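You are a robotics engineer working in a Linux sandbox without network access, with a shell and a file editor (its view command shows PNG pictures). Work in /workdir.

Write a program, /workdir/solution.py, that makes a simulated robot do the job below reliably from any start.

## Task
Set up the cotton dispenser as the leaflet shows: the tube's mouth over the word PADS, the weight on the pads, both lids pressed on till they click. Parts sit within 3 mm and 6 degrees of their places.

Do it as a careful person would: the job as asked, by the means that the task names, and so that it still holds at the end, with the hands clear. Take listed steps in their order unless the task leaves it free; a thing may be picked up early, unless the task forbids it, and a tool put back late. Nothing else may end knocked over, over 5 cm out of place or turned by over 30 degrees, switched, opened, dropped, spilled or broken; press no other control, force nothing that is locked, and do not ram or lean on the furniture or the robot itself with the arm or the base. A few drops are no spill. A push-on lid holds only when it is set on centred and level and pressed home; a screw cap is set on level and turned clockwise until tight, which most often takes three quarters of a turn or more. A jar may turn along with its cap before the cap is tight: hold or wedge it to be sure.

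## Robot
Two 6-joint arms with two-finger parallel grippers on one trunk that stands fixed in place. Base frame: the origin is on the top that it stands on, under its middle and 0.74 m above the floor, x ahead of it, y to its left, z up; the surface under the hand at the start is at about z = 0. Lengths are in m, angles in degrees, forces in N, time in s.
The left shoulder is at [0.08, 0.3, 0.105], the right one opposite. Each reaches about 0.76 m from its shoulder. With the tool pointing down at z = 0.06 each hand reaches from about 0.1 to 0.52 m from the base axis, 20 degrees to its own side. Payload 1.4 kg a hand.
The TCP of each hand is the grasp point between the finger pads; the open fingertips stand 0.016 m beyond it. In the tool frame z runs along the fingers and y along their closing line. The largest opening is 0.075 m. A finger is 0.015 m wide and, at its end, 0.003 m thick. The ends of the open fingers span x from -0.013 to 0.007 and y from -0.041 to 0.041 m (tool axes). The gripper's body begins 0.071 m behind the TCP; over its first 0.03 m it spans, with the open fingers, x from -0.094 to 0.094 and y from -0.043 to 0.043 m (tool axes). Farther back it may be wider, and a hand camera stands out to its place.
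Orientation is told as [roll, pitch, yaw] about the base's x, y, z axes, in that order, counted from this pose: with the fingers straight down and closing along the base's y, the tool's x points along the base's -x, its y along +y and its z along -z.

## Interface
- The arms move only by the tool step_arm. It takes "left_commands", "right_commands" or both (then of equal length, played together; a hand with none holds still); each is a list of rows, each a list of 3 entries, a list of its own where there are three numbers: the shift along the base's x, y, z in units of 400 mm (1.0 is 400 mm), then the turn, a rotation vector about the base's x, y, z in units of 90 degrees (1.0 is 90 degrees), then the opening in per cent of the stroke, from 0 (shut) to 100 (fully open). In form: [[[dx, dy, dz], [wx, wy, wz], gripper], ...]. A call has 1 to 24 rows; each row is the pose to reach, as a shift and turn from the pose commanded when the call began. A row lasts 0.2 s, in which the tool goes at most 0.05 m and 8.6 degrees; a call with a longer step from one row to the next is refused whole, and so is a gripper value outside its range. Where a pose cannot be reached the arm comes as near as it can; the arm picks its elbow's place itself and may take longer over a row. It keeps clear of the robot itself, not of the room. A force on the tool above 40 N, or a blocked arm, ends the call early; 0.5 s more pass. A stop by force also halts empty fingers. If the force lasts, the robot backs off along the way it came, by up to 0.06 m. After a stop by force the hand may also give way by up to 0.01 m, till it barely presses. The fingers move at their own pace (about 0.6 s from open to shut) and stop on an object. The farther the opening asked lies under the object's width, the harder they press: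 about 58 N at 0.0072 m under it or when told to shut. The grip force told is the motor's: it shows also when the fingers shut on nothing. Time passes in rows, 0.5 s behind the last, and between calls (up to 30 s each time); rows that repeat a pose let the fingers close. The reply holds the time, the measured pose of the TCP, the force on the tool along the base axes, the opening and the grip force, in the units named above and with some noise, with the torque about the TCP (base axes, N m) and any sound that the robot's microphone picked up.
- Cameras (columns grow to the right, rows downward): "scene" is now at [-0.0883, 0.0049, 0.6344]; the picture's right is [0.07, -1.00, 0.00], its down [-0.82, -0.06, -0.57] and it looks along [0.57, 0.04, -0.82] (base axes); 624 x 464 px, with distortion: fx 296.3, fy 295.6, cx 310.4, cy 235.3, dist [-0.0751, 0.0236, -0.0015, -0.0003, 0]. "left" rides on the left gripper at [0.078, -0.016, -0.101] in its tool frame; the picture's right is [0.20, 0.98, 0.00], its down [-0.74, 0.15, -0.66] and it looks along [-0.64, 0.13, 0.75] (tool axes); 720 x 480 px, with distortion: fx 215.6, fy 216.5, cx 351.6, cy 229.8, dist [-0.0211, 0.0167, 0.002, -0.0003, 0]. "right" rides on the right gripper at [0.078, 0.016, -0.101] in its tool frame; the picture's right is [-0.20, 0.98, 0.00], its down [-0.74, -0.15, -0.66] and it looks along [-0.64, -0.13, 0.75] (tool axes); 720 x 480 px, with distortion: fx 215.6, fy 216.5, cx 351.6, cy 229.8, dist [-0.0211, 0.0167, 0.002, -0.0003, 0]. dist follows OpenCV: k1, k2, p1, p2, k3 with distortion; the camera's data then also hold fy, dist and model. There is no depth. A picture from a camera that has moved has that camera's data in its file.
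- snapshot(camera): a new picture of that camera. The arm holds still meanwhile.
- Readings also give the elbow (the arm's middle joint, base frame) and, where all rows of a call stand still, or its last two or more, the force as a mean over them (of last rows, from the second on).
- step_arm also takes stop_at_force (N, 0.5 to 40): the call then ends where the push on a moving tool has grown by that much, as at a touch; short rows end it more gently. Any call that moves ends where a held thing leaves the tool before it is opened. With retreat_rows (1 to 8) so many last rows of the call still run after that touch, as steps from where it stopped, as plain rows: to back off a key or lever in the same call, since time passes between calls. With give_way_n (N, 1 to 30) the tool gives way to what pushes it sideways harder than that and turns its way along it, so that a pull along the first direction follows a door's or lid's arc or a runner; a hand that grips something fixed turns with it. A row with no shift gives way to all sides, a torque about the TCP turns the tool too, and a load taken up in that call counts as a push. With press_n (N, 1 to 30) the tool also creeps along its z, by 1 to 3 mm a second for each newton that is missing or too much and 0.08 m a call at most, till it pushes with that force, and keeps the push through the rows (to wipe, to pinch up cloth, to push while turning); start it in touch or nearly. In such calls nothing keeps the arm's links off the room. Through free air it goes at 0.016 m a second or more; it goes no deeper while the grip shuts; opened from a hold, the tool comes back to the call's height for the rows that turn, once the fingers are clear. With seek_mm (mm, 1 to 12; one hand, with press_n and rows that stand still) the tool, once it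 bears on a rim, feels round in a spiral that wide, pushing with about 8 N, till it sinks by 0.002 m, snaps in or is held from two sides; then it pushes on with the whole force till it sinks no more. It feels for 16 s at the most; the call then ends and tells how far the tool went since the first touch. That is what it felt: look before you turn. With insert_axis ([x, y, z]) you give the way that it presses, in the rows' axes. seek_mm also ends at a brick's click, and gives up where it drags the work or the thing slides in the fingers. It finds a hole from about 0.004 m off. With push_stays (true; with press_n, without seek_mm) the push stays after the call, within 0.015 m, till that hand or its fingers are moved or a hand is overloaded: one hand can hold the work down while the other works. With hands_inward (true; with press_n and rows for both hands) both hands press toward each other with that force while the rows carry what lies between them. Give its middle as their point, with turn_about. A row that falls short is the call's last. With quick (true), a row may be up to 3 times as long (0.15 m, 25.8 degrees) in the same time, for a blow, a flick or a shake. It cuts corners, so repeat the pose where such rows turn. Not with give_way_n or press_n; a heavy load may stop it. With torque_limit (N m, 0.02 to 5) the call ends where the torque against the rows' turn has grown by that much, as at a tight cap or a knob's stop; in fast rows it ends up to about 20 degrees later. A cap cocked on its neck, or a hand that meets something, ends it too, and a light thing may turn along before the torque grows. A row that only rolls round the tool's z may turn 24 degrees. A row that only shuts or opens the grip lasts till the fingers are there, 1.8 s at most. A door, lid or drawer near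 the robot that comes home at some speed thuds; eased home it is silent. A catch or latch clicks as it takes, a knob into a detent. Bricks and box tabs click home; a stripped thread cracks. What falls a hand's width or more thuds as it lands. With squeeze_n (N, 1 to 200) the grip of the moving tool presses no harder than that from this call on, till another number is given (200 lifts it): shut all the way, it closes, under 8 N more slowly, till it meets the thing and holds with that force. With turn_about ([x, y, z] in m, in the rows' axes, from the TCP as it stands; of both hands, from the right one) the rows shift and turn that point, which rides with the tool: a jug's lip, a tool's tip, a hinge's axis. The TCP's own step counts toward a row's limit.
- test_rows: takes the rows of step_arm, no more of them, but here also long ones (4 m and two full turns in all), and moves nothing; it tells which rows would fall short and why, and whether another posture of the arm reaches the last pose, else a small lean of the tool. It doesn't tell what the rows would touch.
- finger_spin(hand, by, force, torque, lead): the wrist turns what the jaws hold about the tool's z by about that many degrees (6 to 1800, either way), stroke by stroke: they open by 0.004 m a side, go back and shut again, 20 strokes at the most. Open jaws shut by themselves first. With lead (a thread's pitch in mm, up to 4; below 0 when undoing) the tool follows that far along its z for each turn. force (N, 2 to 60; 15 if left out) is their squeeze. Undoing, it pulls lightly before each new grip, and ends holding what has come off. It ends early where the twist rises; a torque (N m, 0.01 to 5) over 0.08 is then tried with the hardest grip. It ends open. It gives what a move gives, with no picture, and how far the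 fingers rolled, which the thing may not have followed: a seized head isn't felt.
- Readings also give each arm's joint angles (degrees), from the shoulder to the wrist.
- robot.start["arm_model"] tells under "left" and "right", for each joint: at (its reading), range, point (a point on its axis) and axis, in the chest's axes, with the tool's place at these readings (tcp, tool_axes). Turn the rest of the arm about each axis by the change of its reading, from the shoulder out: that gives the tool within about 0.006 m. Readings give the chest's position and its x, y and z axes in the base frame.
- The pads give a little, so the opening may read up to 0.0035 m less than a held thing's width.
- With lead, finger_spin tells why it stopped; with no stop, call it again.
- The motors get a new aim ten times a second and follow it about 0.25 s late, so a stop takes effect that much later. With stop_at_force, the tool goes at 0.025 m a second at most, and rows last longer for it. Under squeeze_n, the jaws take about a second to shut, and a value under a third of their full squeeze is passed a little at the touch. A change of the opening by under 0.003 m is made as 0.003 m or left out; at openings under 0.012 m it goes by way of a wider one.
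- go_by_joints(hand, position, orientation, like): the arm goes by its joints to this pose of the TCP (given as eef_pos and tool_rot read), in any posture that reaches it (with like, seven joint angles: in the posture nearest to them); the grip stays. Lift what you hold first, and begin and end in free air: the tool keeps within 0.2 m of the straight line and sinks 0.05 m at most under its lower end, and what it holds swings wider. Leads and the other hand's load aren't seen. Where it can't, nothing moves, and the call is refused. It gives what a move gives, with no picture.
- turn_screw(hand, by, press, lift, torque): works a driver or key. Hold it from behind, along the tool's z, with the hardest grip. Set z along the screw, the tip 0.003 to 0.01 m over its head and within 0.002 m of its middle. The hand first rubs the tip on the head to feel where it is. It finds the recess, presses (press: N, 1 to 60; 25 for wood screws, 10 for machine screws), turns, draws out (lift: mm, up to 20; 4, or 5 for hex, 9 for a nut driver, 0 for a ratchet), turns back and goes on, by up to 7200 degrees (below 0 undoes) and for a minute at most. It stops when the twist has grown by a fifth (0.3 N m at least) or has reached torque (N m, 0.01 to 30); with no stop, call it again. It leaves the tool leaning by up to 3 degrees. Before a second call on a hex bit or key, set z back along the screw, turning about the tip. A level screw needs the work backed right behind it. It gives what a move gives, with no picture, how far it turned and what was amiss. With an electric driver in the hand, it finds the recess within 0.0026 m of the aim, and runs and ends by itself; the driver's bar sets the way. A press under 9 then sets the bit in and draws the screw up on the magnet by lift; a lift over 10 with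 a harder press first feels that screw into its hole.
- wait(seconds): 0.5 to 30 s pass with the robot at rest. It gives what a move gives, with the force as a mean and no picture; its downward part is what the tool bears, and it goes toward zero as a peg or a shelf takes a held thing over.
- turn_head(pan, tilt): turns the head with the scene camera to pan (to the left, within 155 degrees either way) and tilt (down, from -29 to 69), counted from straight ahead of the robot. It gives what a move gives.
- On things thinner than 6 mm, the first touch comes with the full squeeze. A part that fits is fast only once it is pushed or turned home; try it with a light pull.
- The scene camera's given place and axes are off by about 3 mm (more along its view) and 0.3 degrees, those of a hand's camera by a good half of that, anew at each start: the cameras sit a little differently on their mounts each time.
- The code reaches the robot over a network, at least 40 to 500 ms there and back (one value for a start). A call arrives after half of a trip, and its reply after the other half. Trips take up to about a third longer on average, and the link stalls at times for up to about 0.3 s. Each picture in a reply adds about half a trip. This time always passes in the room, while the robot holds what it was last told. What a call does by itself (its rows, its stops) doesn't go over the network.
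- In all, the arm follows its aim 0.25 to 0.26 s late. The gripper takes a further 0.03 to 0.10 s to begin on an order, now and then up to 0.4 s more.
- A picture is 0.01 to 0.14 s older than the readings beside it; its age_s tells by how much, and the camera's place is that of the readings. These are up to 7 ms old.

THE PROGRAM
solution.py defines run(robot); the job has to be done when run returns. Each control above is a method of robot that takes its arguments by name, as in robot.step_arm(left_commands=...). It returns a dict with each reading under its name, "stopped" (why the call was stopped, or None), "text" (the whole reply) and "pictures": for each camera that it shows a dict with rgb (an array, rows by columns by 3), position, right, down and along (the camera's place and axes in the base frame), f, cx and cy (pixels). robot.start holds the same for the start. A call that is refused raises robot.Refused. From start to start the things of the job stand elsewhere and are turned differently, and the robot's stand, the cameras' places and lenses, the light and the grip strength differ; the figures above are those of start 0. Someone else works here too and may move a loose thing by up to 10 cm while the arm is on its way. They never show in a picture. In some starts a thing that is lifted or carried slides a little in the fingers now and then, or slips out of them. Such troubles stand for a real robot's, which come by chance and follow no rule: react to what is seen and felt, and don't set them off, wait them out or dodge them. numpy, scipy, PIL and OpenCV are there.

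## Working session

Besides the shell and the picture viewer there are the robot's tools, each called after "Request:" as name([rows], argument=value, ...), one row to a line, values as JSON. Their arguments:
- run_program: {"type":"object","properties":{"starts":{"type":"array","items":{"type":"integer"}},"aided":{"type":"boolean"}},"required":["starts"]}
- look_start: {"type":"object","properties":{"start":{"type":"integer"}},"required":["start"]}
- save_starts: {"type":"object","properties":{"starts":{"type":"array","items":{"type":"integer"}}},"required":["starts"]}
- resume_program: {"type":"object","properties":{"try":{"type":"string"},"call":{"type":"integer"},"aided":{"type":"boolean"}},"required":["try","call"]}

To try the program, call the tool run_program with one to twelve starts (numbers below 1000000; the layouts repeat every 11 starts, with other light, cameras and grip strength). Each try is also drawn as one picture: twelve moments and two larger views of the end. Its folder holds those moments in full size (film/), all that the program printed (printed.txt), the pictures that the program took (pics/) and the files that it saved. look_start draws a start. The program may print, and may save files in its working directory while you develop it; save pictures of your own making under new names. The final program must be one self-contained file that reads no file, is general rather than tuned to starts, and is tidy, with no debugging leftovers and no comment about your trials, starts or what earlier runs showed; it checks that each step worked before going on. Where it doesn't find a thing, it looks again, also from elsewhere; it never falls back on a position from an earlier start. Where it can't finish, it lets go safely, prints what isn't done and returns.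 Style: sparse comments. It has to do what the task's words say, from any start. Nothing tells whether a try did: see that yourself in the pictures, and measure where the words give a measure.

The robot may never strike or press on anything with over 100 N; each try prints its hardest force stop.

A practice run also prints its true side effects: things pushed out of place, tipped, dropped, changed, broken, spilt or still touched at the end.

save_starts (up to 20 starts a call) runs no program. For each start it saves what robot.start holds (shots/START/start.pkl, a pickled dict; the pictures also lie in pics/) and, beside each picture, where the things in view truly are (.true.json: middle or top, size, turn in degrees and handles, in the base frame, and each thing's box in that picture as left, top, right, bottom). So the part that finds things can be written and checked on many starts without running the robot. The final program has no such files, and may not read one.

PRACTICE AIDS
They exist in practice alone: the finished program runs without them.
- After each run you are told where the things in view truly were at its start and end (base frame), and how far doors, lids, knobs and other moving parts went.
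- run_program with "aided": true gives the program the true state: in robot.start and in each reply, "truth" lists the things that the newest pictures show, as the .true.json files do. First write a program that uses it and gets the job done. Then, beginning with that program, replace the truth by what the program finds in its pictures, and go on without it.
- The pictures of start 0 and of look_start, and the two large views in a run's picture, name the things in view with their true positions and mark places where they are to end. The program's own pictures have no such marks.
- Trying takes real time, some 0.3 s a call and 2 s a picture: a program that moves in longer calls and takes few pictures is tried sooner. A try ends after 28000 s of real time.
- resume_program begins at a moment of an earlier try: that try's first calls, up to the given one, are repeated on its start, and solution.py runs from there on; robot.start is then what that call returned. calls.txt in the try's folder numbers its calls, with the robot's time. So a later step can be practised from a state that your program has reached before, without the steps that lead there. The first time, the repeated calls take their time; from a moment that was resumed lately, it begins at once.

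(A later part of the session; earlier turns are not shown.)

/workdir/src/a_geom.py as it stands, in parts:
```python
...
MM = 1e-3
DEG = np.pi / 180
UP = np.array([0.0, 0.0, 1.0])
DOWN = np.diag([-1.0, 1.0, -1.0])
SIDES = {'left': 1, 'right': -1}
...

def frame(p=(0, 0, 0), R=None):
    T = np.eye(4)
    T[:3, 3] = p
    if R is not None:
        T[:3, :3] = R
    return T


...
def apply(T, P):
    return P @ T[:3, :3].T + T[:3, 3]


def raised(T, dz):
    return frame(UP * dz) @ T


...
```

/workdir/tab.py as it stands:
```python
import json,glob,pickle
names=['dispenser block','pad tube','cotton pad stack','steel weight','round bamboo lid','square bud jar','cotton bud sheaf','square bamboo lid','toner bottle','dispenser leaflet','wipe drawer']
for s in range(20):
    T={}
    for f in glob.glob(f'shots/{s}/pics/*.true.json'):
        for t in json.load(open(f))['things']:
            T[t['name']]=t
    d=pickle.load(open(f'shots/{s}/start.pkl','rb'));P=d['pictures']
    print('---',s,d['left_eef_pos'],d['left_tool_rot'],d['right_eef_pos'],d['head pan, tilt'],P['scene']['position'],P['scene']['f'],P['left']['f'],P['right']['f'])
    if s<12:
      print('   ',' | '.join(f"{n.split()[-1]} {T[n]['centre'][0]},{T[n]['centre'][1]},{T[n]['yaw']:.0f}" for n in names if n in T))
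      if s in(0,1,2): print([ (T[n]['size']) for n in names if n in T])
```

```bash
cd /workdir && cat dev/cal.py dev/par.py dev/a4.py dev/mont.py
```

```text
import pickle,sys,time
for f in ('a_geom','b_shape','d_view'): exec(open(f'/workdir/src/{f}.py').read())
np.set_printoptions(precision=2,suppress=True,linewidth=170)
LOG=pickle.load(open('runs/006_start0/log.pkl','rb'))
L=[(x[0],x[1],LOG[i-1][1]) for i,x in enumerate(LOG) if x[0].startswith('snap')]
T={t['name']:t for x in L[:40][::-1] for t in x[1]['truth']}
def truth(n): t=T[n];return upright(*t['centre'][:2],0,t['yaw']*DEG)
def view(i):
    h=L[i][0].split()[1];v=View(h,L[i][1]['pictures'][h])
    if h!='scene':
        poly=np.array([(292,180),(299,186),(272,326),(355,310),(390,310),(399,215),(411,201),(490,290),(516,345),(470,410),(410,430),(410,480),(245,480),(195,365),(170,288),(186,265)])
        if h=='right': poly=poly*[-1,1]+[700,0]
        cv2.fillPoly(v.covered,[poly],255)
    return v
def draw(v,items,s=3,crop=True,size=None):
    im=np.clip(v.rgb[...,::-1]*110/v.level,0,255).astype(np.uint8)
    U=[v.project(apply(M,v.outline(sh,M)[:,:3])) for sh,M in items];A=np.vstack(U)
    lo=np.maximum(A.min(0)-12,0).astype(int);hi=np.minimum(A.max(0)+12,v.size).astype(int)
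    if not crop: lo=lo*0;hi=v.size
    if size: s=size/(hi-lo).max()
    im=cv2.resize(im[lo[1]:hi[1],lo[0]:hi[0]],None,fx=s,fy=s,interpolation=cv2.INTER_CUBIC)
    for u in A: cv2.circle(im,tuple(np.round(((u-lo+.5)*s-.5)*8).astype(int)),9,(0,255,255),-1,cv2.LINE_AA,3)
    return im
def sheet(tiles,cols,name='a'):
    h=max(t.shape[0] for t in tiles);w=max(t.shape[1] for t in tiles)
    W=np.zeros((h*((len(tiles)+cols-1)//cols),w*cols,3),np.uint8)
    for k,t in enumerate(tiles):W[k//cols*h:k//cols*h+t.shape[0],k%cols*w:k%cols*w+t.shape[1]]=t
    cv2.imwrite(f'/workdir/v/{name}.png',W)
def camprior(M,mm=6,deg=2.5):
    H=np.array([untwist(inv(M)@twist(e*1e-5)@M)/1e-5 for e in np.eye(6)]).T
    return H@np.diag([mm*MM]*3+[deg*DEG]*3)**2@H.T+np.diag([1e-8]*5+[1e-4])
def m_block(p):
    s=Shape(6).rect(102,p['hy'],28,TOP,cut=6).rect(102,p['hy'],p['z0'],cut=6,weight=.3).solid(102,p['hy'],0,28)
    s.ring(p['r1'],28,BRIGHT,at=(p['x1'],p['y']),sign=-1).rect(p['h2'],p['h2'],28,BRIGHT,at=(p['x2'],p['y']),sign=-1).ring(p['r3'],28,BRIGHT,at=(p['x3'],p['y']),sign=-1)
    s.line((-92,-p['hy']-.2,p['l1']),(92,-p['hy']-.2,p['l1']),(0,0,1),BRIGHT,weight=.5).line((-92,-p['hy']-.2,p['l0']),(92,-p['hy']-.2,p['l0']),(0,0,-1),BRIGHT,weight=.5)
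    return s
def m_tube(p):
    s=Shape(5).ring(p['rim'],p['h'],RIM,2.4).barrel(p['r'],6,112,BRIGHT,.5).ring(p['rf'],p['zf'],BRIGHT,weight=.5)
    s.spacing=4
    return s.window(p['rw'],p['arc'],p['w0'],p['w1'],TEAL,1.6)
def m_pads(p): return Shape().cylinder(p['r'],p['z0'],p['h'],foot=.7)
def m_weight(p):
    s=Shape(3).ring(p['r'],p['z'],STEP).solid(p['r'],0,p['z']-1,p['z'])
    return s.ring(p['rk'],p['h'],weight=.6).solid(p['rk'],0,p['h']-1,p['h']).barrel(p['rs'],p['z']+1,18,weight=.5).solid(p['rs'],0,p['z'],p['h']-1)
def m_rlid(p): return Shape(3).cylinder(p['r'],p['z0'],p['z1']).cylinder(p['rk'],p['z1'],p['h'],.6,.5).cylinder(p['rp'],0,p['z0'],.5)
def m_slid(p):
    return Shape(3).rect(p['r'],p['r'],p['z1'],TOP).rect(p['r'],p['r'],p['z0']).solid(p['r'],p['r'],p['z0'],p['z1']).cylinder(p['rk'],p['z1'],p['h'],.6,.5).rect(p['rp'],p['rp'],0,weight=.5).solid(p['rp'],p['rp'],0,p['z0'])
def m_jar(p): return Shape(6).rect(p['rim'],p['rim'],p['h'],RIM,1.8).barrel(p['r'],5,84,BRIGHT,.5,True).rect(p['rf'],p['rf'],p['zf'],BRIGHT,weight=.5)
def m_buds(p): return Shape(3).ring(p['r'],p['z0']).ring(p['r'],p['z1']).barrel(p['r'],p['z0'],p['z1']).solid(p['r'],0,1,72).ring(p['rt'],p['zt'],weight=.2)
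def m_toner(p):
    s=Shape().ring(p['r'],p['z0']).barrel(p['r'],3,p['zs']-2).solid(p['r'],0,p['z0'],p['zs']).cylinder(p['rk'],p['zk'],p['h'])
    return s.window(p['r']+.1,p['arc'],p['w0'],p['w1'],STEP)
PAR={'dispenser block':(m_block,dict(hy=46,z0=0,x1=-60.5,r1=27.6,x2=7.3,h2=24.6,x3=67.2,r3=19.7,y=0,l0=4,l1=23)),
'pad tube':(m_tube,dict(rim=25.8,h=118,r=27,rf=24.5,zf=14,rw=27.3,arc=50,w0=16,w1=41)),
'cotton pad stack':(m_pads,dict(r=22.5,z0=0,h=66)),
'steel weight':(m_weight,dict(r=23,z=7,rk=7,h=22.5,rs=5.5)),
'round bamboo lid':(m_rlid,dict(r=27,z0=7,z1=14,rk=8,h=28,rp=23.5)),
'square bud jar':(m_jar,dict(rim=23,h=88,r=23.8,rf=22,zf=4)),
'cotton bud sheaf':(m_buds,dict(r=18,z0=22,z1=51,rt=17,zt=71)),
'square bamboo lid':(m_slid,dict(r=24,z0=7,z1=14,rk=8,h=28,rp=21)),
'toner bottle':(m_toner,dict(r=19,z0=1,zs=76,rk=11,zk=87,h=106,arc=55,w0=25,w1=57))}
exec(open('dev/cal.py').read())
sys.path.insert(0,'dev');import lib1
from scipy.optimize import least_squares
C,O,P,I,F=pickle.load(open('dev/ba.pkl','rb'))
for h in ('left','right'):
    k=lib1.Kin(h)
    ids=[i for i in C if L[i][0].split()[1]==h]
    told={i:View(h,L[i][1]['pictures'][h]).told for i in ids}
    X=np.array([untwist(inv(frame(*lib1.pose(L[i][2],h)))@told[i]) for i in ids]);print(h,np.median(X,0)*1000,X.std(0)*1000)
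    X=twist(np.median(X,0))
    ids=[i for i in ids if F.get((i,'dispenser block'),0)>.6]
    q={i:k.ik((told[i]@inv(X))[:3,3],(told[i]@inv(X))[:3,:3])[0] for i in ids}
    def grav(q):
        p,R,P,A=k.fk(q)
        ms=[(1,1.47,(P[1]+P[2])/2),(2,.98,(P[2]+P[3])/2),(3,.47,P[3]*.3+P[4]*.7),(4,.4,P[5]),(5,.65,p+R@[-.04,0,-.09])]
        return np.array([sum(A[j]@np.cross(c-P[j],[0,0,-9.81*m]) for l,m,c in ms if l>=j) for j in range(6)])
    G={i:grav(q[i]) for i in ids}

    cm=[x[2] for x in LOG if x[0].startswith('snap')]
    S={i:np.clip((k.ik(*cm[i][h])[0]-k.ik(*cm[i-1][h])[0])/2,-1,1) for i in ids}
    U=np.r_[[MM]*3,[DEG]*3]
    def model(x,i):
        p,R,P,A=k.fk(q[i]+x[:6]+x[12:18]*G[i]+x[24:30]*S[i]+x[30:36]*(q[i]-[35,10,90,55,90,0])/57)
        p=p+unit(np.diff(np.vstack([P,p]),axis=0)).T@x[36:42]*MM
        B=frame(k.pt[0]*[1,1,0])
        return B@twist(x[18:24]*U)@inv(B)@frame(p,R)@X@twist(x[6:12]*U)
    def err(x,i): return untwist(inv(model(x,i))@C[i])/U
    W={i:np.linalg.cholesky(np.linalg.inv(np.linalg.inv(I[i])/np.outer(U,U)+np.diag([.15]*3+[.04]*3)**2)).T for i in ids}
    e=1e-4
    for name,gr,bt,br,bl,sc,ln in (('play',e,e,e,.3,e,e),('+grav',.3,e,e,.3,e,e),('+baseT',.3,4,e,.3,e,e),('+baseTR',.3,4,.5,.3,e,e),('scale',.3,e,e,.3,1,e),('len',.3,e,e,.3,e,3),('all',.3,4,.5,.3,1,3)):
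        r=least_squares(lambda x:np.r_[np.concatenate([W[i]@err(x,i) for i in ids]),x/np.r_[[2]*6,[1.5]*3,[.25]*3,[gr]*6,[bt]*3,[br]*3,[bl]*6,[sc]*6,[ln]*6]],np.zeros(42))
        print(name,round(r.cost*2),len(ids)*6,np.std([err(r.x,i) for i in ids],0))
        if name in('+baseT','+baseTR','all'):print(r.x.reshape(-1,6))
import sys
from PIL import Image, ImageDraw
# usage: mont.py out cols scale files[:l,t,r,b] ; hand pictures are turned upright (crop given after the turn)
out,cols,sc=sys.argv[1],int(sys.argv[2]),float(sys.argv[3])
ims=[]
for f in sys.argv[4:]:
    f,*c=f.split(':')
    im=Image.open(f).convert('RGB')
    if f.endswith('left.png') or f.endswith('right.png'): im=im.rotate(180)
    if c: im=im.crop([int(x) for x in c[0].split(',')])
    im=im.resize((int(im.width*sc),int(im.height*sc)),Image.LANCZOS)
    ImageDraw.Draw(im).text((2,2),'/'.join(f.split('/')[-3::2]),fill=(255,255,0))
    ims.append(im)
w=max(i.width for i in ims);h=max(i.height for i in ims)
W=Image.new('RGB',(w*cols,h*((len(ims)+cols-1)//cols)))
for k,i in enumerate(ims):W.paste(i,(w*(k%cols),h*(k//cols)))
W.save('v/'+out+'.png')
```

View /workdir/start0/pics/000_scene.png

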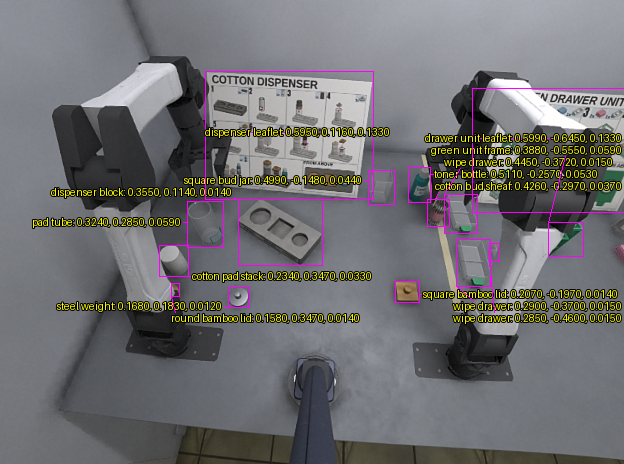

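```bash
cd /workdir && python tab.py 2>&1 | head -30; ls runs/006_start0 runs/006_start0/pics | head -20; ls shots/0 shots/0/pics; python - <<'E'
import json
print(json.load(open('/workdir/shots/0/pics/000_scene.true.json')) if True else '')
E
```

```text
--- 0 [0.3993, 0.2918, 0.128] [-1.1, 0.1, 0.5] [0.3988, -0.2936, 0.1222] [3.9, 55.2] [-0.0883  0.0049  0.6344] 296.3 215.6 215.6
    block 0.355,0.114,-121 | tube 0.324,0.285,-24 | stack 0.234,0.347,-112 | weight 0.168,0.183,-74 | lid 0.158,0.347,-84 | jar 0.499,-0.148,-88 | sheaf 0.426,-0.297,-82 | lid 0.207,-0.197,-89 | bottle 0.511,-0.257,-64 | leaflet 0.595,0.116,-93 | drawer 0.285,-0.46,-88
[[0.204, 0.092, 0.028], [0.054, 0.054, 0.118], [0.045, 0.045, 0.066], [0.046, 0.046, 0.023], [0.054, 0.054, 0.028], [0.048, 0.048, 0.088], [0.036, 0.036, 0.073], [0.048, 0.048, 0.028], [0.038, 0.038, 0.106], [0.42, 0.193, 0.265], [0.058, 0.12, 0.03]]
--- 1 [0.4002, 0.2929, 0.1154] [-1.1, -0.3, 0.5] [0.3991, -0.2931, 0.1225] [9.5, 56.5] [-0.0887  0.0119  0.6301] 349.9 215.6 215.6
    block 0.371,0.115,-105 | tube 0.374,0.288,-59 | stack 0.482,0.385,-92 | weight 0.252,0.285,-95 | lid 0.244,0.366,-123 | jar 0.465,-0.215,-93 | sheaf 0.341,-0.254,-84 | lid 0.211,-0.216,-116 | bottle 0.519,-0.291,-71 | leaflet 0.58,0.046,-93 | drawer 0.285,-0.46,-88
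[[0.204, 0.092, 0.028], [0.054, 0.054, 0.118], [0.045, 0.045, 0.066], [0.046, 0.046, 0.023], [0.054, 0.054, 0.028], [0.048, 0.048, 0.088], [0.036, 0.036, 0.073], [0.048, 0.048, 0.028], [0.038, 0.038, 0.106], [0.42, 0.193, 0.265], [0.058, 0.12, 0.03]]
--- 2 [0.3999, 0.2923, 0.1251] [-1.2, -0.2, 0.4] [0.3981, -0.2925, 0.1198] [2.3, 62.1] [-0.0959  0.0026  0.6261] 264.8 215.6 215.6
    block 0.321,0.108,-58 | tube 0.284,0.283,-21 | stack 0.27,0.399,-83 | weight 0.18,0.232,-78 | lid 0.182,0.365,-102 | jar 0.403,-0.173,-67 | sheaf 0.342,-0.294,-120 | lid 0.172,-0.106,-106 | bottle 0.454,-0.24,-91 | leaflet 0.582,0.02,-90 | drawer 0.285,-0.46,-88
[[0.204, 0.092, 0.028], [0.054, 0.054, 0.118], [0.045, 0.045, 0.066], [0.046, 0.046, 0.023], [0.054, 0.054, 0.028], [0.048, 0.048, 0.088], [0.036, 0.036, 0.073], [0.048, 0.048, 0.028], [0.038, 0.038, 0.106], [0.42, 0.193, 0.265], [0.058, 0.12, 0.03]]
--- 3 [0.3993, 0.2911, 0.1157] [-1.3, 0.0, 0.4] [0.3988, -0.2947, 0.1229] [8.8, 52.4] [-0.0861  0.0114  0.638 ] 258.4 215.6 215.6
    block 0.342,0.216,-88 | tube 0.39,0.401,-28 | stack 0.475,0.393,-104 | weight 0.186,0.322,-54 | jar 0.358,-0.143,-87 | sheaf 0.236,-0.147,-112 | lid 0.25,0.011,-84 | bottle 0.483,-0.199,-84 | leaflet 0.548,0.113,-85 | drawer 0.285,-0.36,-88
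--- 4 [0.3995, 0.2928, 0.1138] [-1.1, -0.1, 0.5] [0.4007, -0.2928, 0.1217] [10.3, 61.8] [-0.0965  0.0115  0.6265] 332.0 215.6 215.6
    block 0.376,0.125,-66 | tube 0.397,0.295,-47 | stack 0.335,0.408,-104 | weight 0.178,0.172,-69 | lid 0.252,0.294,-105 | jar 0.392,-0.145,-131 | sheaf 0.263,-0.163,-111 | lid 0.161,-0.125,-91 | bottle 0.442,-0.278,-95 | leaflet 0.587,0.097,-91 | drawer 0.285,-0.46,-88
--- 5 [0.3999, 0.2925, 0.1248] [-0.9, -0.2, 0.3] [0.3991, -0.2926, 0.1271] [10.6, 51.4] [-0.0856  0.0139  0.6392] 314.6 215.6 215.6
    block 0.335,0.129,-97 | tube 0.359,0.29,-52 | stack 0.271,0.336,-90 | weight 0.164,0.279,-51 | jar 0.344,-0.148,-88 | sheaf 0.357,-0.246,-96 | lid 0.142,-0.063,-90 | bottle 0.441,-0.25,-62 | leaflet 0.529,0.033,-93 | drawer 0.235,-0.46,-88
--- 6 [0.3071, 0.2924, 0.1208] [-1.2, -0.1, 0.3] [0.4007, -0.2925, 0.1223] [9.6, 51.9] [-0.0859  0.0126  0.6386] 289.4 215.6 215.6
    block 0.386,0.102,-98 | tube 0.376,0.277,-47 | stack 0.339,0.415,-74 | weight 0.177,0.238,-91 | lid 0.232,0.362,-112 | jar 0.385,-0.144,-80 | sheaf 0.416,-0.295,-59 | lid 0.28,-0.154,-54 | bottle 0.505,-0.193,-54 | leaflet 0.581,0.127,-91 | drawer 0.285,-0.46,-88
--- 7 [0.1599, 0.5355, 0.1133] [-1.1, 0.9, 0.8] [0.4001, -0.2931, 0.122] [15.8, 55.1] [-0.0907  0.0195  0.6345] 355.2 215.6 215.6
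    block 0.26,0.273,-98 | tube 0.423,0.445,-75 | stack 0.443,0.526,-89 | weight 0.136,0.383,-62 | lid 0.231,0.459,-114 | jar 0.377,0.034,-82 | sheaf 0.157,-0.078,-119 | lid 0.12,0.003,-80 | bottle 0.365,-0.134,-108 | drawer 0.24,-0.22,-92
--- 8 [0.3989, 0.2922, 0.1159] [-1.3, 0.0, 0.6] [0.3993, -0.2926, 0.1227] [2.4, 47.1] [-0.0805  0.0034  0.645 ] 260.8 215.6 215.6
    block 0.297,0.122,-59 | tube 0.36,0.294,-78 | stack 0.325,0.404,-63 | weight 0.256,0.283,-93 | lid 0.166,0.307,-82 | jar 0.472,-0.101,-97 | sheaf 0.314,-0.282,-113 | lid 0.333,-0.173,-52 | bottle 0.454,-0.233,-85 | leaflet 0.556,0.182,-89 | drawer 0.285,-0.46,-88
--- 9 [0.3997, 0.2928, 0.1332] [-0.8, -1.5, 0.3] [0.399, -0.2933, 0.1262] [10.2, 54.0] [-0.088  0.013  0.636] 284.3 215.6 215.6
    block 0.39,0.106,-81 | tube 0.458,0.313,-52 | stack 0.269,0.415,-114 | weight 0.206,0.197,-128 | lid 0.162,0.31,-76 | jar 0.424,-0.131,-115 | sheaf 0.198,-0.226,-75 | lid 0.255,-0.121,-101 | bottle 0.448,-0.254,-84 | leaflet 0.594,0.025,-88 | drawer 0.285,-0.46,-88
--- 10 [0.3898, 0.2176, 0.1147] [-1.3, 0.0, -0.7] [0.3986, -0.2922, 0.1226] [8.6, 58.0] [-0.0919  0.0102  0.6309] 342.4 215.6 215.6
    block 0.282,0.125,-93 | tube 0.407,0.309,-85 | stack 0.415,0.411,-81 | weight 0.205,0.303,-117 | lid 0.217,0.417,-52 | jar 0.344,-0.14,-95 | sheaf 0.145,-0.234,-104 | lid 0.199,-0.135,-54 | bottle 0.359,-0.217,-65 | leaflet 0.525,0.03,-97 | drawer 0.235,-0.41,-88
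--- 11 [0.3992, 0.2918, 0.1282] [-1.1, 0.1, 0.5] [0.3988, -0.2933, 0.1219] [5.1, 55.9] [-0.0891  0.0064  0.6335] 347.9 215.6 215.6
    block 0.355,0.114,-121 | tube 0.324,0.285,-24 | stack 0.234,0.347,-112 | weight 0.168,0.183,-74 | lid 0.158,0.347,-84 | jar 0.499,-0.148,-88 | sheaf 0.426,-0.297,-82 | lid 0.207,-0.197,-89 | bottle 0.511,-0.257,-64 | leaflet 0.595,0.116,-93 | drawer 0.285,-0.46,-88
--- 12 [0.3999, 0.2927, 0.1151] [-1.1, -0.2, 0.5] [0.3988, -0.2929, 0.1226] [6.3, 57.5] [-0.091   0.0077  0.6316] 322.9 215.6 215.6
--- 13 [0.4001, 0.2924, 0.1253] [-1.2, -0.2, 0.4] [0.3981, -0.2926, 0.1199] [-0.2, 54.6] [-8.750e-02 -2.000e-04  6.351e-01] 266.9 215.6 215.6
--- 14 [0.3988, 0.2913, 0.1153] [-1.3, 0.0, 0.4] [0.3986, -0.2948, 0.1226] [7.3, 53.4] [-0.0869  0.0094  0.6366] 273.2 215.6 215.6
runs/006_start0:
calls.txt
film
film.png
log.pkl
pics
printed.txt
solution.py

runs/006_start0/pics:
000_left.json
000_left.png
000_right.json
000_right.png
000_scene.json
000_scene.png
006_left.json
006_left.png
008_left.json
008_left.png
shots/0:
pics
start.pkl

shots/0/pics:
000_left.json
000_left.png
000_left.true.json
000_right.json
000_right.png
000_right.true.json
000_scene.json
000_scene.png
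000_scene.true.json
{'time_s': 0.0, 'things': [{'name': 'dispenser block', 'centre': [0.355, 0.114, 0.014], 'size': [0.204, 0.092, 0.028], 'yaw': -121.0, 'tilt': 0, 'foot_top_z': [0.0, 0.028], 'box': [238, 199, 322, 265]}, {'name': 'pad tube', 'centre': [0.324, 0.285, 0.059], 'size': [0.054, 0.054, 0.118], 'yaw': -24.0, 'tilt': 0, 'foot_top_z': [0.0, 0.118], 'box': [187, 201, 223, 247]}, {'name': 'cotton pad stack', 'centre': [0.234, 0.347, 0.033], 'size': [0.045, 0.045, 0.066], 'yaw': -112.0, 'tilt': 0, 'foot_top_z': [0.0, 0.066], 'box': [159, 245, 188, 276]}, {'name': 'steel weight', 'centre': [0.168, 0.183, 0.012], 'size': [0.046, 0.046, 0.023], 'yaw': -74.0, 'tilt': 0, 'foot_top_z': [0.0, 0.023], 'box': [228, 287, 249, 307]}, {'name': 'square bud jar', 'centre': [0.499, -0.148, 0.044], 'size': [0.048, 0.048, 0.088], 'yaw': -88.0, 'tilt': 0, 'foot_top_z': [0.0, 0.088], 'box': [368, 170, 394, 204]}, {'name': 'cotton bud sheaf', 'centre': [0.426, -0.297, 0.037], 'size': [0.036, 0.036, 0.073], 'yaw': -82.0, 'tilt': 0, 'foot_top_z': [0.0, 0.073], 'box': [427, 199, 449, 226]}, {'name': 'toner bottle', 'centre': [0.511, -0.257, 0.053], 'size': [0.038, 0.038, 0.106], 'yaw': -64.0, 'tilt': 0, 'foot_top_z': [0.0, 0.106], 'box': [408, 167, 430, 202]}, {'name': 'round bamboo lid', 'centre': [0.158, 0.347, 0.014], 'size': [0.054, 0.054, 0.028], 'yaw': -84.0, 'tilt': 0, 'foot_top_z': [0.0, 0.028], 'box': [171, 283, 179, 296]}, {'name': 'square bamboo lid', 'centre': [0.207, -0.197, 0.014], 'size': [0.048, 0.048, 0.028], 'yaw': -89.0, 'tilt': 0, 'foot_top_z': [0.0, 0.028], 'box': [395, 281, 419, 302]}, {'name': 'wipe drawer', 'centre': [0.445, -0.372, 0.015], 'size': [0.058, 0.12, 0.03], 'yaw': -89.0, 'tilt': 0, 'foot_top_z': [0.0, 0.03], 'box': [444, 194, 477, 233]}, {'name': 'wipe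 drawer', 'centre': [0.29, -0.37, 0.015], 'size': [0.058, 0.12, 0.03], 'yaw': -92.0, 'tilt': 0, 'foot_top_z': [0.0, 0.03], 'box': [456, 239, 490, 286]}, {'name': 'wipe drawer', 'centre': [0.285, -0.46, 0.015], 'size': [0.058, 0.12, 0.03], 'yaw': -88.0, 'tilt': 0, 'foot_top_z': [0.0, 0.03], 'box': [489, 243, 499, 261]}, {'name': 'dispenser leaflet', 'centre': [0.595, 0.116, 0.133], 'size': [0.42, 0.193, 0.265], 'yaw': -93.0, 'tilt': 0, 'foot_top_z': [0.0, 0.265], 'box': [205, 71, 373, 199]}, {'name': 'green unit frame', 'centre': [0.388, -0.555, 0.059], 'size': [0.068, 0.108, 0.118], 'yaw': -90.0, 'tilt': 0, 'foot_top_z': [0.0, 0.118], 'box': [548, 222, 583, 256]}, {'name': 'drawer unit leaflet', 'centre': [0.599, -0.645, 0.133], 'size': [0.42, 0.193, 0.265], 'yaw': -90.0, 'tilt': 0, 'foot_top_z': [0.0, 0.265], 'box': [472, 88, 632, 212]}]}
```

```bash
cd /workdir && ls runs/006_start0/pics/*.png | wc -l; ls runs/006_start0/pics/*.png | tr '\n' ' ' | sed 's#runs/006_start0/pics/##g'; ls runs/003_start0/pics/*.png runs/004_start0/pics/*.png | tr '\n' ' '; cat dev/e4.py
```

```text
87
000_left.png 000_right.png 000_scene.png 006_left.png 008_left.png 011_left.png 015_right.png 017_right.png 019_right.png 020_scene.png 024_right.png 025_left.png 027_right.png 028_left.png 033_left.png 035_left.png 038_left.png 040_left.png 043_left.png 045_left.png 048_left.png 052_left.png 055_left.png 057_left.png 060_left.png 062_left.png 065_left.png 067_left.png 070_left.png 072_left.png 075_left.png 077_left.png 080_left.png 082_left.png 085_left.png 087_left.png 090_left.png 092_left.png 095_left.png 097_left.png 099_left.png 102_left.png 104_left.png 106_left.png 109_left.png 112_left.png 115_left.png 117_left.png 120_left.png 125_right.png 127_right.png 129_right.png 132_right.png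 134_right.png 136_right.png 139_right.png 142_right.png 145_right.png 147_right.png 149_right.png 151_right.png 154_right.png 156_right.png 158_right.png 160_right.png 162_right.png 165_right.png 167_right.png 169_right.png 172_right.png 174_right.png 176_right.png 178_right.png 181_right.png 183_right.png 185_right.png 187_right.png 189_right.png 192_right.png 194_right.png 196_right.png 198_right.png 200_right.png 203_right.png 205_right.png 207_right.png 210_right.png runs/003_start0/pics/000_left.png runs/003_start0/pics/000_right.png runs/003_start0/pics/000_scene.png runs/003_start0/pics/004_left.png runs/003_start0/pics/007_left.png runs/003_start0/pics/009_left.png runs/003_start0/pics/011_left.png runs/003_start0/pics/014_left.png runs/003_start0/pics/016_left.png runs/003_start0/pics/017_scene.png runs/003_start0/pics/019_right.png runs/003_start0/pics/022_right.png runs/003_start0/pics/023_scene.png runs/003_start0/pics/026_right.png runs/003_start0/pics/029_right.png runs/003_start0/pics/031_right.png runs/003_start0/pics/034_left.png runs/003_start0/pics/036_left.png runs/003_start0/pics/038_left.png runs/003_start0/pics/041_left.png runs/003_start0/pics/043_left.png runs/003_start0/pics/044_scene.png runs/004_start0/pics/000_left.png runs/004_start0/pics/000_right.png runs/004_start0/pics/000_scene.png 
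def run(robot):
    b=Bot(robot)
    T={t['name']:t for t in robot.start['truth']}
    def look(h,name,dz,tilt,dyaw=0,back=0.0,side=0,tag=''):
        g=1 if h=='left' else -1
        c=np.array(T[name]['centre']);az=np.degrees(np.arctan2(c[1]-.3*g,c[0]-.06))+dyaw
        p=np.array([c[0],c[1],dz])+rz(az)@[-back,side,0]
        if b.jgo(h,p,tool(az,tilt),hold=3): b.snap(h,name+tag)
    try:
        b.go('left',[0.40,0.292,0.22],tool(0,25));b.go('right',[0.40,-0.292,0.22],tool(0,25))
        for h in ('left','right'):
            b.jgo(h,[0.36,0.4 if h=='left' else -.3,0.3],tool(20 if h=='left' else 0,60))
            for gr in (0,50,100):
                b.play(h,[b.cmd[h]]*3,grip=gr);b.snap(h,f'grip {gr}')
        b.snap('scene')
        b.jgo('left',[0.33,0.06,0.24],tool(-42,30));b.jgo('right',[0.30,0.0,0.14],tool(50,45));b.snap('right','other');b.snap('left','other')
        b.jgo('right',[0.29,-0.04,0.30],tool(50,45));b.snap('right','other');b.snap('left','other')
        b.jgo('right',[0.36,-.3,0.22],tool(0,30))
        B='dispenser block'
        for h in ('left','right'):
            m=0 if h=='left' else 14
            for a in ((.2,22+m,0,0),(.15,15+m,25,0),(.15,15+m,-25,0),(.15,40,0,0.08),(.1,8+m,0,0.0),(.06,5+m,0,0),(.06,8+m,40,0),(.06,8+m,-40,0),(.06,25,0,0,-.05),(.06,25,20,0,.04),(.07,40,10,0.03),(.07,45,30,0.03),(.16,25+m,0,0.05,-.1),(.16,25+m,0,0.05),(.16,25+m,0,0.05,.1),(.16,25+m,0,0.05),(.2,35+m,30,0.05),(.16,25+m,0,0.05),(.16,15+m,-30,0.05),(.16,25+m,0,0.05)):
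                look(h,B,*a)
            if h=='left':
                for n,L in (('pad tube',((.17,20,0,0.03),(.15,15,30,0),(.15,20,55,0),(.15,30,40,.03),(.15,15,-20,0))),('cotton pad stack',((.16,10,0,0),(.1,0,0,0),(.1,15,40,0))),('round bamboo lid',((.12,-5,30,0),(.07,-10,25,0),(.12,-5,30,0))),('steel weight',((.12,0,0,0),(.05,0,0,0),(.05,15,50,0),(.12,0,0,0)))):
                    for a in L: look(h,n,*a)
                b.jgo('left',[0.3,0.2,0.22],tool(-20,25));b.jgo('left',[0.33,0.42,0.22],tool(20,25))
            else:
                for n,L in (('square bud jar',((.17,25,0,0.03),(.12,18,0,0),(.12,20,30,0),(.12,25,-30,0),(.12,40,0,.04),(.07,35,0,.06),(.17,25,0,0.03))),('toner bottle',((.16,25,0,0),(.14,30,-25,0.0),(.14,35,-30,0.04))),('cotton bud sheaf',((.15,15,0,0),(.105,10,0,0),(.105,35,0,0.02))),('square bamboo lid',((.12,0,0,0),(.06,0,0,0),(.055,20,-40,0),(.055,40,-60,0),(.12,0,0,0)))):
                    for a in L: look(h,n,*a)
    finally:
        b.save()
```

```bash
cd /workdir && P=runs/006_start0/pics; python dev/mont.py a 2 1 $P/006_left.png $P/011_left.png $P/087_left.png $P/115_left.png $P/178_right.png $P/196_right.png
```

```text
(no output)
```

View /workdir/v/a.png

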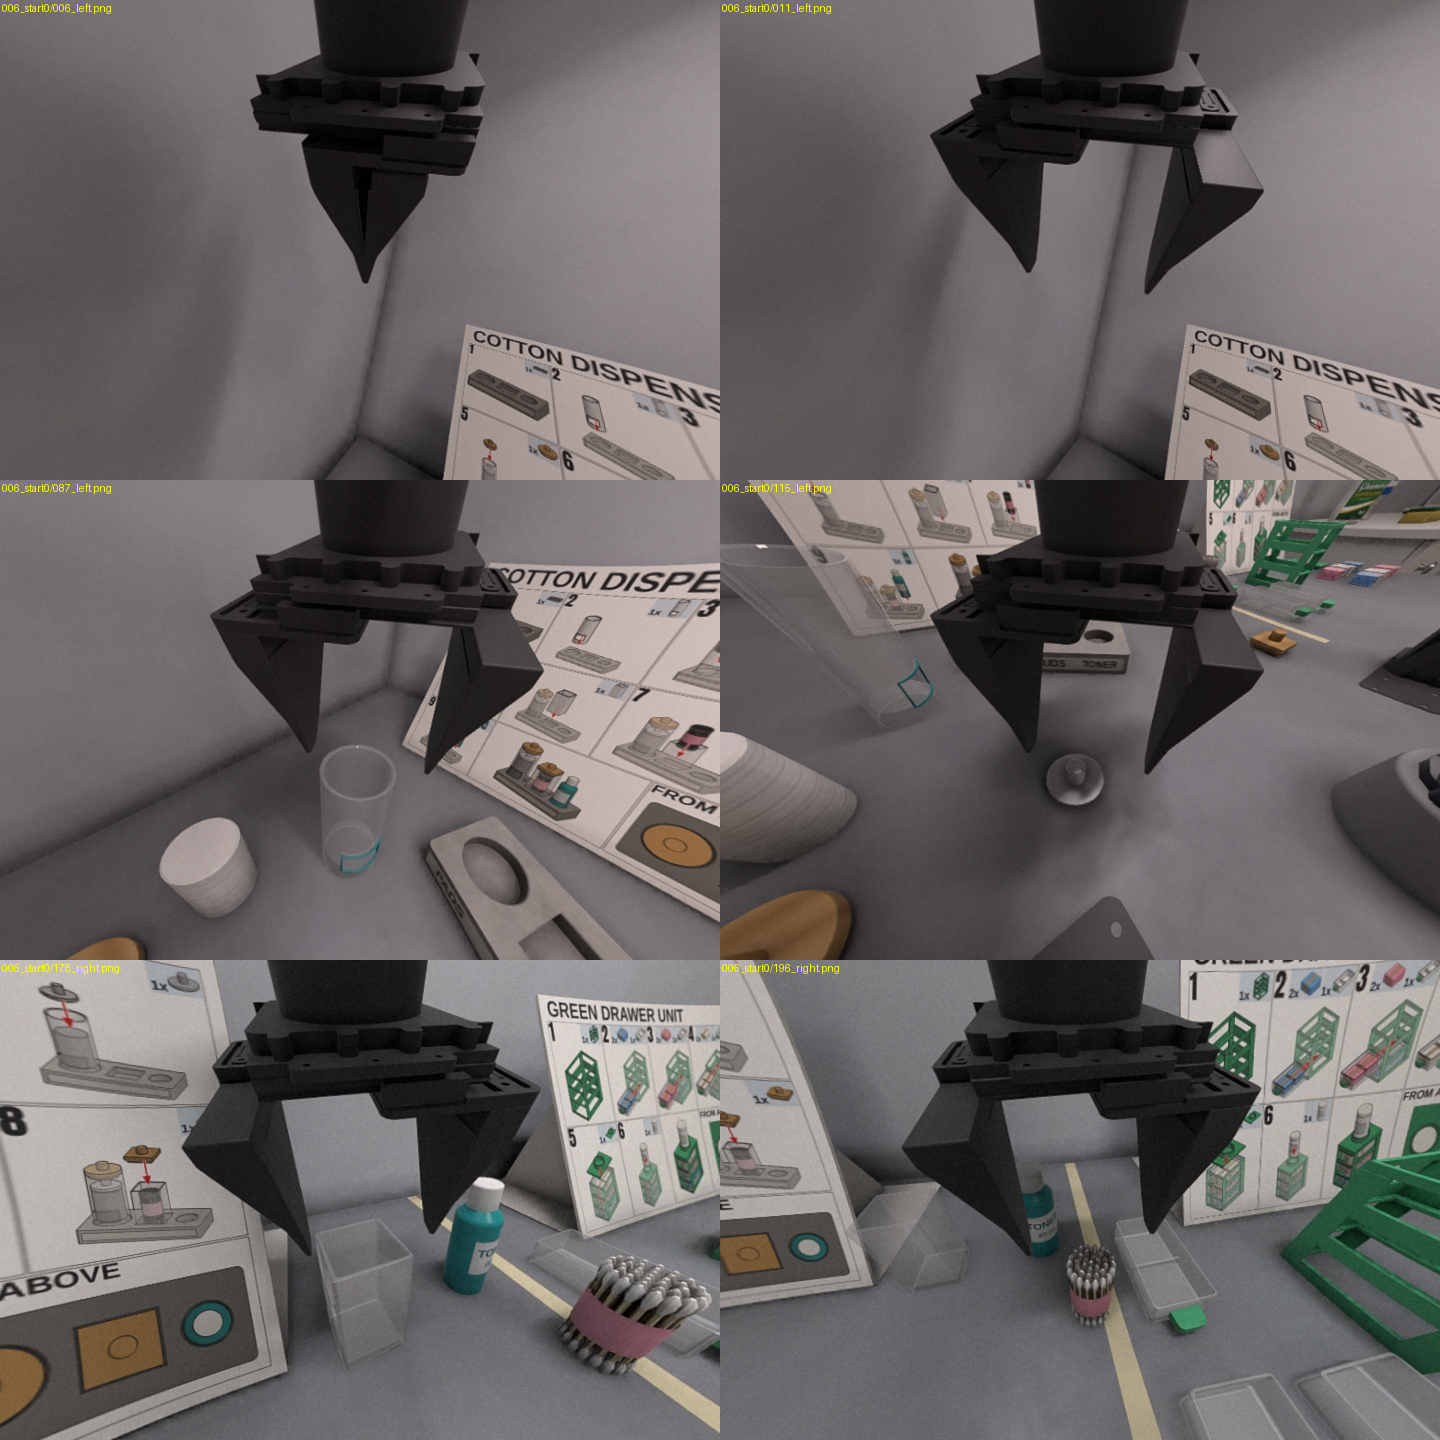

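```bash
cd /workdir && cat dev/e3.py; cat > src/e_kin.py <<'E'
# ---------------------------------------------------------------- kinematics

# Joints: swing, shoulder, elbow, wrist pitch, wrist tilt, roll. With all at zero the upper arm
# stands upright, the forearm points ahead and the tool down.
LIMITS = np.array([[-148, -88, -88, -178, -88, -118], [148, 118, 85, -2, 88, 118]]) * DEG
AXES = (2, 1, 1, 1, 0, 2)
LINKS = np.array([[20, 0, 0], [0, 0, 264], [245, 0, 60], [0, 0, -73.9], [0, 0, 0], [-44, 0, -166.3]]) * MM
ROOTS = {hand: np.array([0.06, 0.3 * side, 0.105]) for hand, side in SIDES.items()}


def spin(axis, angle):
    R = np.zeros(np.shape(angle) + (3, 3))
    i, j = (axis + 1) % 3, (axis + 2) % 3
    R[..., axis, axis] = 1
    R[..., i, i] = R[..., j, j] = np.cos(angle)
    R[..., j, i], R[..., i, j] = np.sin(angle), -np.sin(angle)
    return R


def skeleton(hand, q):
    """Tool pose, joint positions and joint axes; q may be a stack of postures."""
    R, p = np.eye(3), ROOTS[hand] + 0 * q[..., :3]
    points, axes = [], []
    for i, axis in enumerate(AXES):
        R = R @ spin(axis, q[..., i])
        points.append(p)
        axes.append(R[..., axis])
        p = p + R @ LINKS[i]
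    return frame(p, R @ DOWN), np.stack(points, -2), np.stack(axes, -2)


def forward(hand, q):
    return skeleton(hand, q)[0]


def inverse(hand, T):
    """Posture for a tool pose, or a stack of them; NaN where it is too far."""
    R = T[..., :3, :3] @ DOWN
    wrist = T[..., :3, 3] - R @ LINKS[5] - ROOTS[hand]
    swing = np.arctan2(wrist[..., 1], wrist[..., 0])
    R = spin(2, -swing) @ R
    pitch = np.arctan2(R[..., 0, 2], R[..., 2, 2])
    x = np.hypot(wrist[..., 0], wrist[..., 1]) - LINKS[0, 0] - LINKS[3, 2] * np.sin(pitch)
    z = wrist[..., 2] - LINKS[3, 2] * np.cos(pitch)
    upper, fore, span = LINKS[1, 2], np.linalg.norm(LINKS[2]), np.hypot(x, z)
    with np.errstate(invalid='ignore'):
        shoulder = np.arctan2(x, z) - np.arccos((upper ** 2 + span ** 2 - fore ** 2) / (2 * upper * span))
        elbow = np.arccos((span ** 2 - upper ** 2 - fore ** 2) / (2 * upper * fore)) - np.arctan2(*LINKS[2, ::2])
    return np.stack([swing, shoulder, elbow, pitch - shoulder - elbow,
                     -np.arcsin(np.clip(R[..., 1, 2], -1, 1)), np.arctan2(R[..., 1, 0], R[..., 1, 1])], -1)


def leeway(q):
    """Angle left to the nearest joint limit."""
    return np.nan_to_num(np.minimum(q - LIMITS[0], LIMITS[1] - q), nan=-1.0).min(-1)


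def pointing(yaw, tilt):
    """Tool axes with the jaws closing level and the fingers leaning toward yaw by tilt."""
    return spin(2, yaw) @ spin(1, -tilt) @ DOWN


E
python - <<'E'
import re
s=open('/workdir/src/a_geom.py').read()
s=s.replace('''def frame(p=(0, 0, 0), R=None):
    T = np.eye(4)
    T[:3, 3] = p
    if R is not None:
        T[:3, :3] = R
    return T
''','''def frame(p=(0, 0, 0), R=np.eye(3)):
    T = np.zeros(np.broadcast_shapes(np.shape(p)[:-1], np.shape(R)[:-2]) + (4, 4))
    T[..., :3, :3], T[..., :3, 3], T[..., 3, 3] = R, p, 1
    return T
''')
s=s.replace('''    return frame(UP * dz) @ T''','''    return frame(np.multiply.outer(dz, UP)) @ T''')
open('/workdir/src/a_geom.py','w').write(s)
E
cat > dev/a5.py <<'E'
import pickle
for f in ('a_geom','e_kin'): exec(open(f'/workdir/src/{f}.py').read())
np.set_printoptions(precision=2,suppress=True,linewidth=170)
def rd(r,h): return frame(r[h+'_eef_pos'],Rotation.from_euler('xyz',r[h+'_tool_rot'],degrees=True).as_matrix()@DOWN)
def grav(h,q):
    T,P,A=skeleton(h,q)
    ms=[(1,1.47,(P[1]+P[2])/2),(2,.98,(P[2]+P[3])/2),(3,.47,P[3]*.3+P[4]*.7),(4,.4,P[5]),(5,.65,apply(T,np.array([-.04,0,-.09])))]
    return np.array([sum(A[j]@np.cross(c-P[j],[0,0,-9.81*m]) for l,m,c in ms if l>=j) for j in range(6)])
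for run in ('006_start0','005_start0','005_start2'):
  L=[x for x in pickle.load(open(f'runs/{run}/log.pkl','rb')) if x[0]=='step']
  for h in SIDES:
    q=np.array([inverse(h,rd(x[1],h)) for x in L]);c=np.array([inverse(h,frame(*x[2][h])) for x in L])
    G=np.array([grav(h,a) for a in q])[1:];d=np.diff(q,axis=0)/DEG;lag=(c-q)[1:]/DEG
    print(run,h)
    for j in range(6):
        m=np.abs(d[:,j])>.5
        if m.sum()<8: continue
        s=np.sign(d[m,j]);A=np.c_[s*0+1,G[m,j],s,s*np.abs(G[m,j])]
        x=np.linalg.solve(A.T@A+np.diag([.01,.3,0,.3]),A.T@lag[m,j]);print(' ',j,m.sum(),x,'res %.2f'%np.std(A@x-lag[m,j]),'G',G[m,j].min().round(1),G[m,j].max().round(1))
E
python dev/a5.py
```

```text
def run(robot):
    b=Bot(robot)
    try:
      for h,g in(('left',1),('right',-1)):
        b.go(h,[0.40,0.292*g,0.22],tool(0,25))
        for p,R in (([0.3,0.2*g,0.22],tool(-20*g,28)),([0.38,-0.15*g,0.2],tool(-55*g,50))):
            b.jgo(h,p,R);q0=b.qc(h);print(h,'q',q0)
            for sg in (1,-1,1,-1):
                s=sg*np.array([1,1,-1,1,1,1])
                b.goq(h,q0+3*s,hold=0);l=b.qc(h)-b.q(h)
                b.playq(h,[q0+3*s]*2);print(sg,l,b.qc(h)-b.q(h),b.last[h+'_force'],b.last[h+'_wrist_torque'])
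            for amp,rep in ((2,1),(1.6,2)):
              for sg in (1,-1):
                s=sg*np.array([1,1,-1,1,1,1])
                b.goq(h,q0+3*s,hold=0)
                n=22//rep
                b.playq(h,[q0+amp*(1-k/n)*(-1)**k*np.array([.5,1,-1,.8,.8,.8]) for k in range(n) for _ in range(rep)]+[q0])
                print('dither',amp,rep,sg,b.qc(h)-b.q(h),(pose(b.last,h)[0]-p)*1000)
        b.jgo(h,[0.35,0.35*g,0.22],tool(0,25))
    finally:
        b.save()
006_start0 left
  0 26 [-0.05  0.    0.5   0.  ] res 0.15 G 0.0 0.0
  1 35 [ 0.23 -0.07  0.28  0.15] res 0.25 G 1.3 8.2
  2 35 [-0.47  0.04  0.54  0.13] res 0.39 G 4.6 5.9
  3 32 [-0.05 -0.53  1.05 -0.6 ] res 1.40 G -0.3 1.3
  4 33 [ 0.03 -0.45  0.78  0.66] res 0.60 G -0.2 0.1
  5 34 [ 0.12  0.    0.92 -0.  ] res 0.37 G -0.0 0.0
006_start0 right
  0 35 [0.11 0.   0.43 0.  ] res 0.46 G 0.0 0.0
  1 34 [-0.58  0.02  0.03  0.17] res 0.48 G 1.4 11.6
  2 40 [-0.11 -0.   -0.51  0.3 ] res 0.43 G 4.8 6.0
  3 38 [ 0.18 -0.28  0.86  0.27] res 0.49 G -0.1 1.3
  4 31 [ 0.35 -1.1   0.39  1.48] res 1.25 G -0.2 0.3
  5 32 [ 0.03  0.01  0.58 -0.01] res 0.49 G -0.0 0.0
005_start0 left
  0 27 [0.01 0.   0.34 0.  ] res 0.28 G 0.0 0.0
  1 24 [ 0.07 -0.05 -0.03  0.16] res 0.35 G 2.8 10.3
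  2 28 [ 0.85 -0.2   0.4   0.12] res 0.50 G 5.3 6.0
  3 29 [ 0.01 -0.02  1.31  0.06] res 0.47 G 0.6 1.1
  4 33 [ 0.05 -0.17  1.19  0.02] res 0.54 G -0.0 0.0
  5 30 [0.06 0.   1.05 0.  ] res 0.54 G -0.0 0.0
005_start0 right
  0 28 [-0.03  0.    0.22  0.  ] res 0.25 G 0.0 0.0
  1 25 [-0.08 -0.04  0.11  0.19] res 0.37 G 2.8 10.3
  2 28 [ 0.42 -0.09  1.55 -0.1 ] res 0.63 G 5.2 6.0
  3 30 [ 0.13 -0.34  0.99  0.41] res 0.60 G 0.6 1.1
  4 34 [ 0.09 -0.2   1.    0.05] res 0.56 G -0.0 0.0
  5 33 [0.06 0.   0.81 0.  ] res 0.47 G -0.0 0.0
005_start2 left
  0 27 [0.02 0.   0.14 0.  ] res 0.21 G 0.0 0.0
  1 25 [-0.18 -0.01 -0.07  0.19] res 0.32 G 2.9 10.3
  2 27 [ 0.11 -0.04  0.4   0.1 ] res 0.62 G 5.3 6.0
  3 27 [ 0.21 -0.36  1.64 -0.03] res 0.52 G 0.6 1.1
  4 30 [-0.03 -0.18  1.18  0.02] res 0.49 G -0.0 0.0
  5 30 [0.04 0.   0.71 0.  ] res 0.45 G -0.0 0.0
005_start2 right
  0 27 [0.02 0.   0.27 0.  ] res 0.22 G 0.0 0.0
  1 25 [ 0.16 -0.07 -0.07  0.19] res 0.44 G 2.8 10.3
  2 25 [-2.39  0.42 -0.19  0.21] res 0.66 G 5.3 6.0
  3 29 [ 0.39 -0.64  1.09  0.31] res 0.57 G 0.6 1.1
  4 32 [ 0.04 -0.18  1.11  0.03] res 0.49 G -0.0 0.0
  5 31 [0.04 0.   0.99 0.  ] res 0.46 G -0.0 0.0
```

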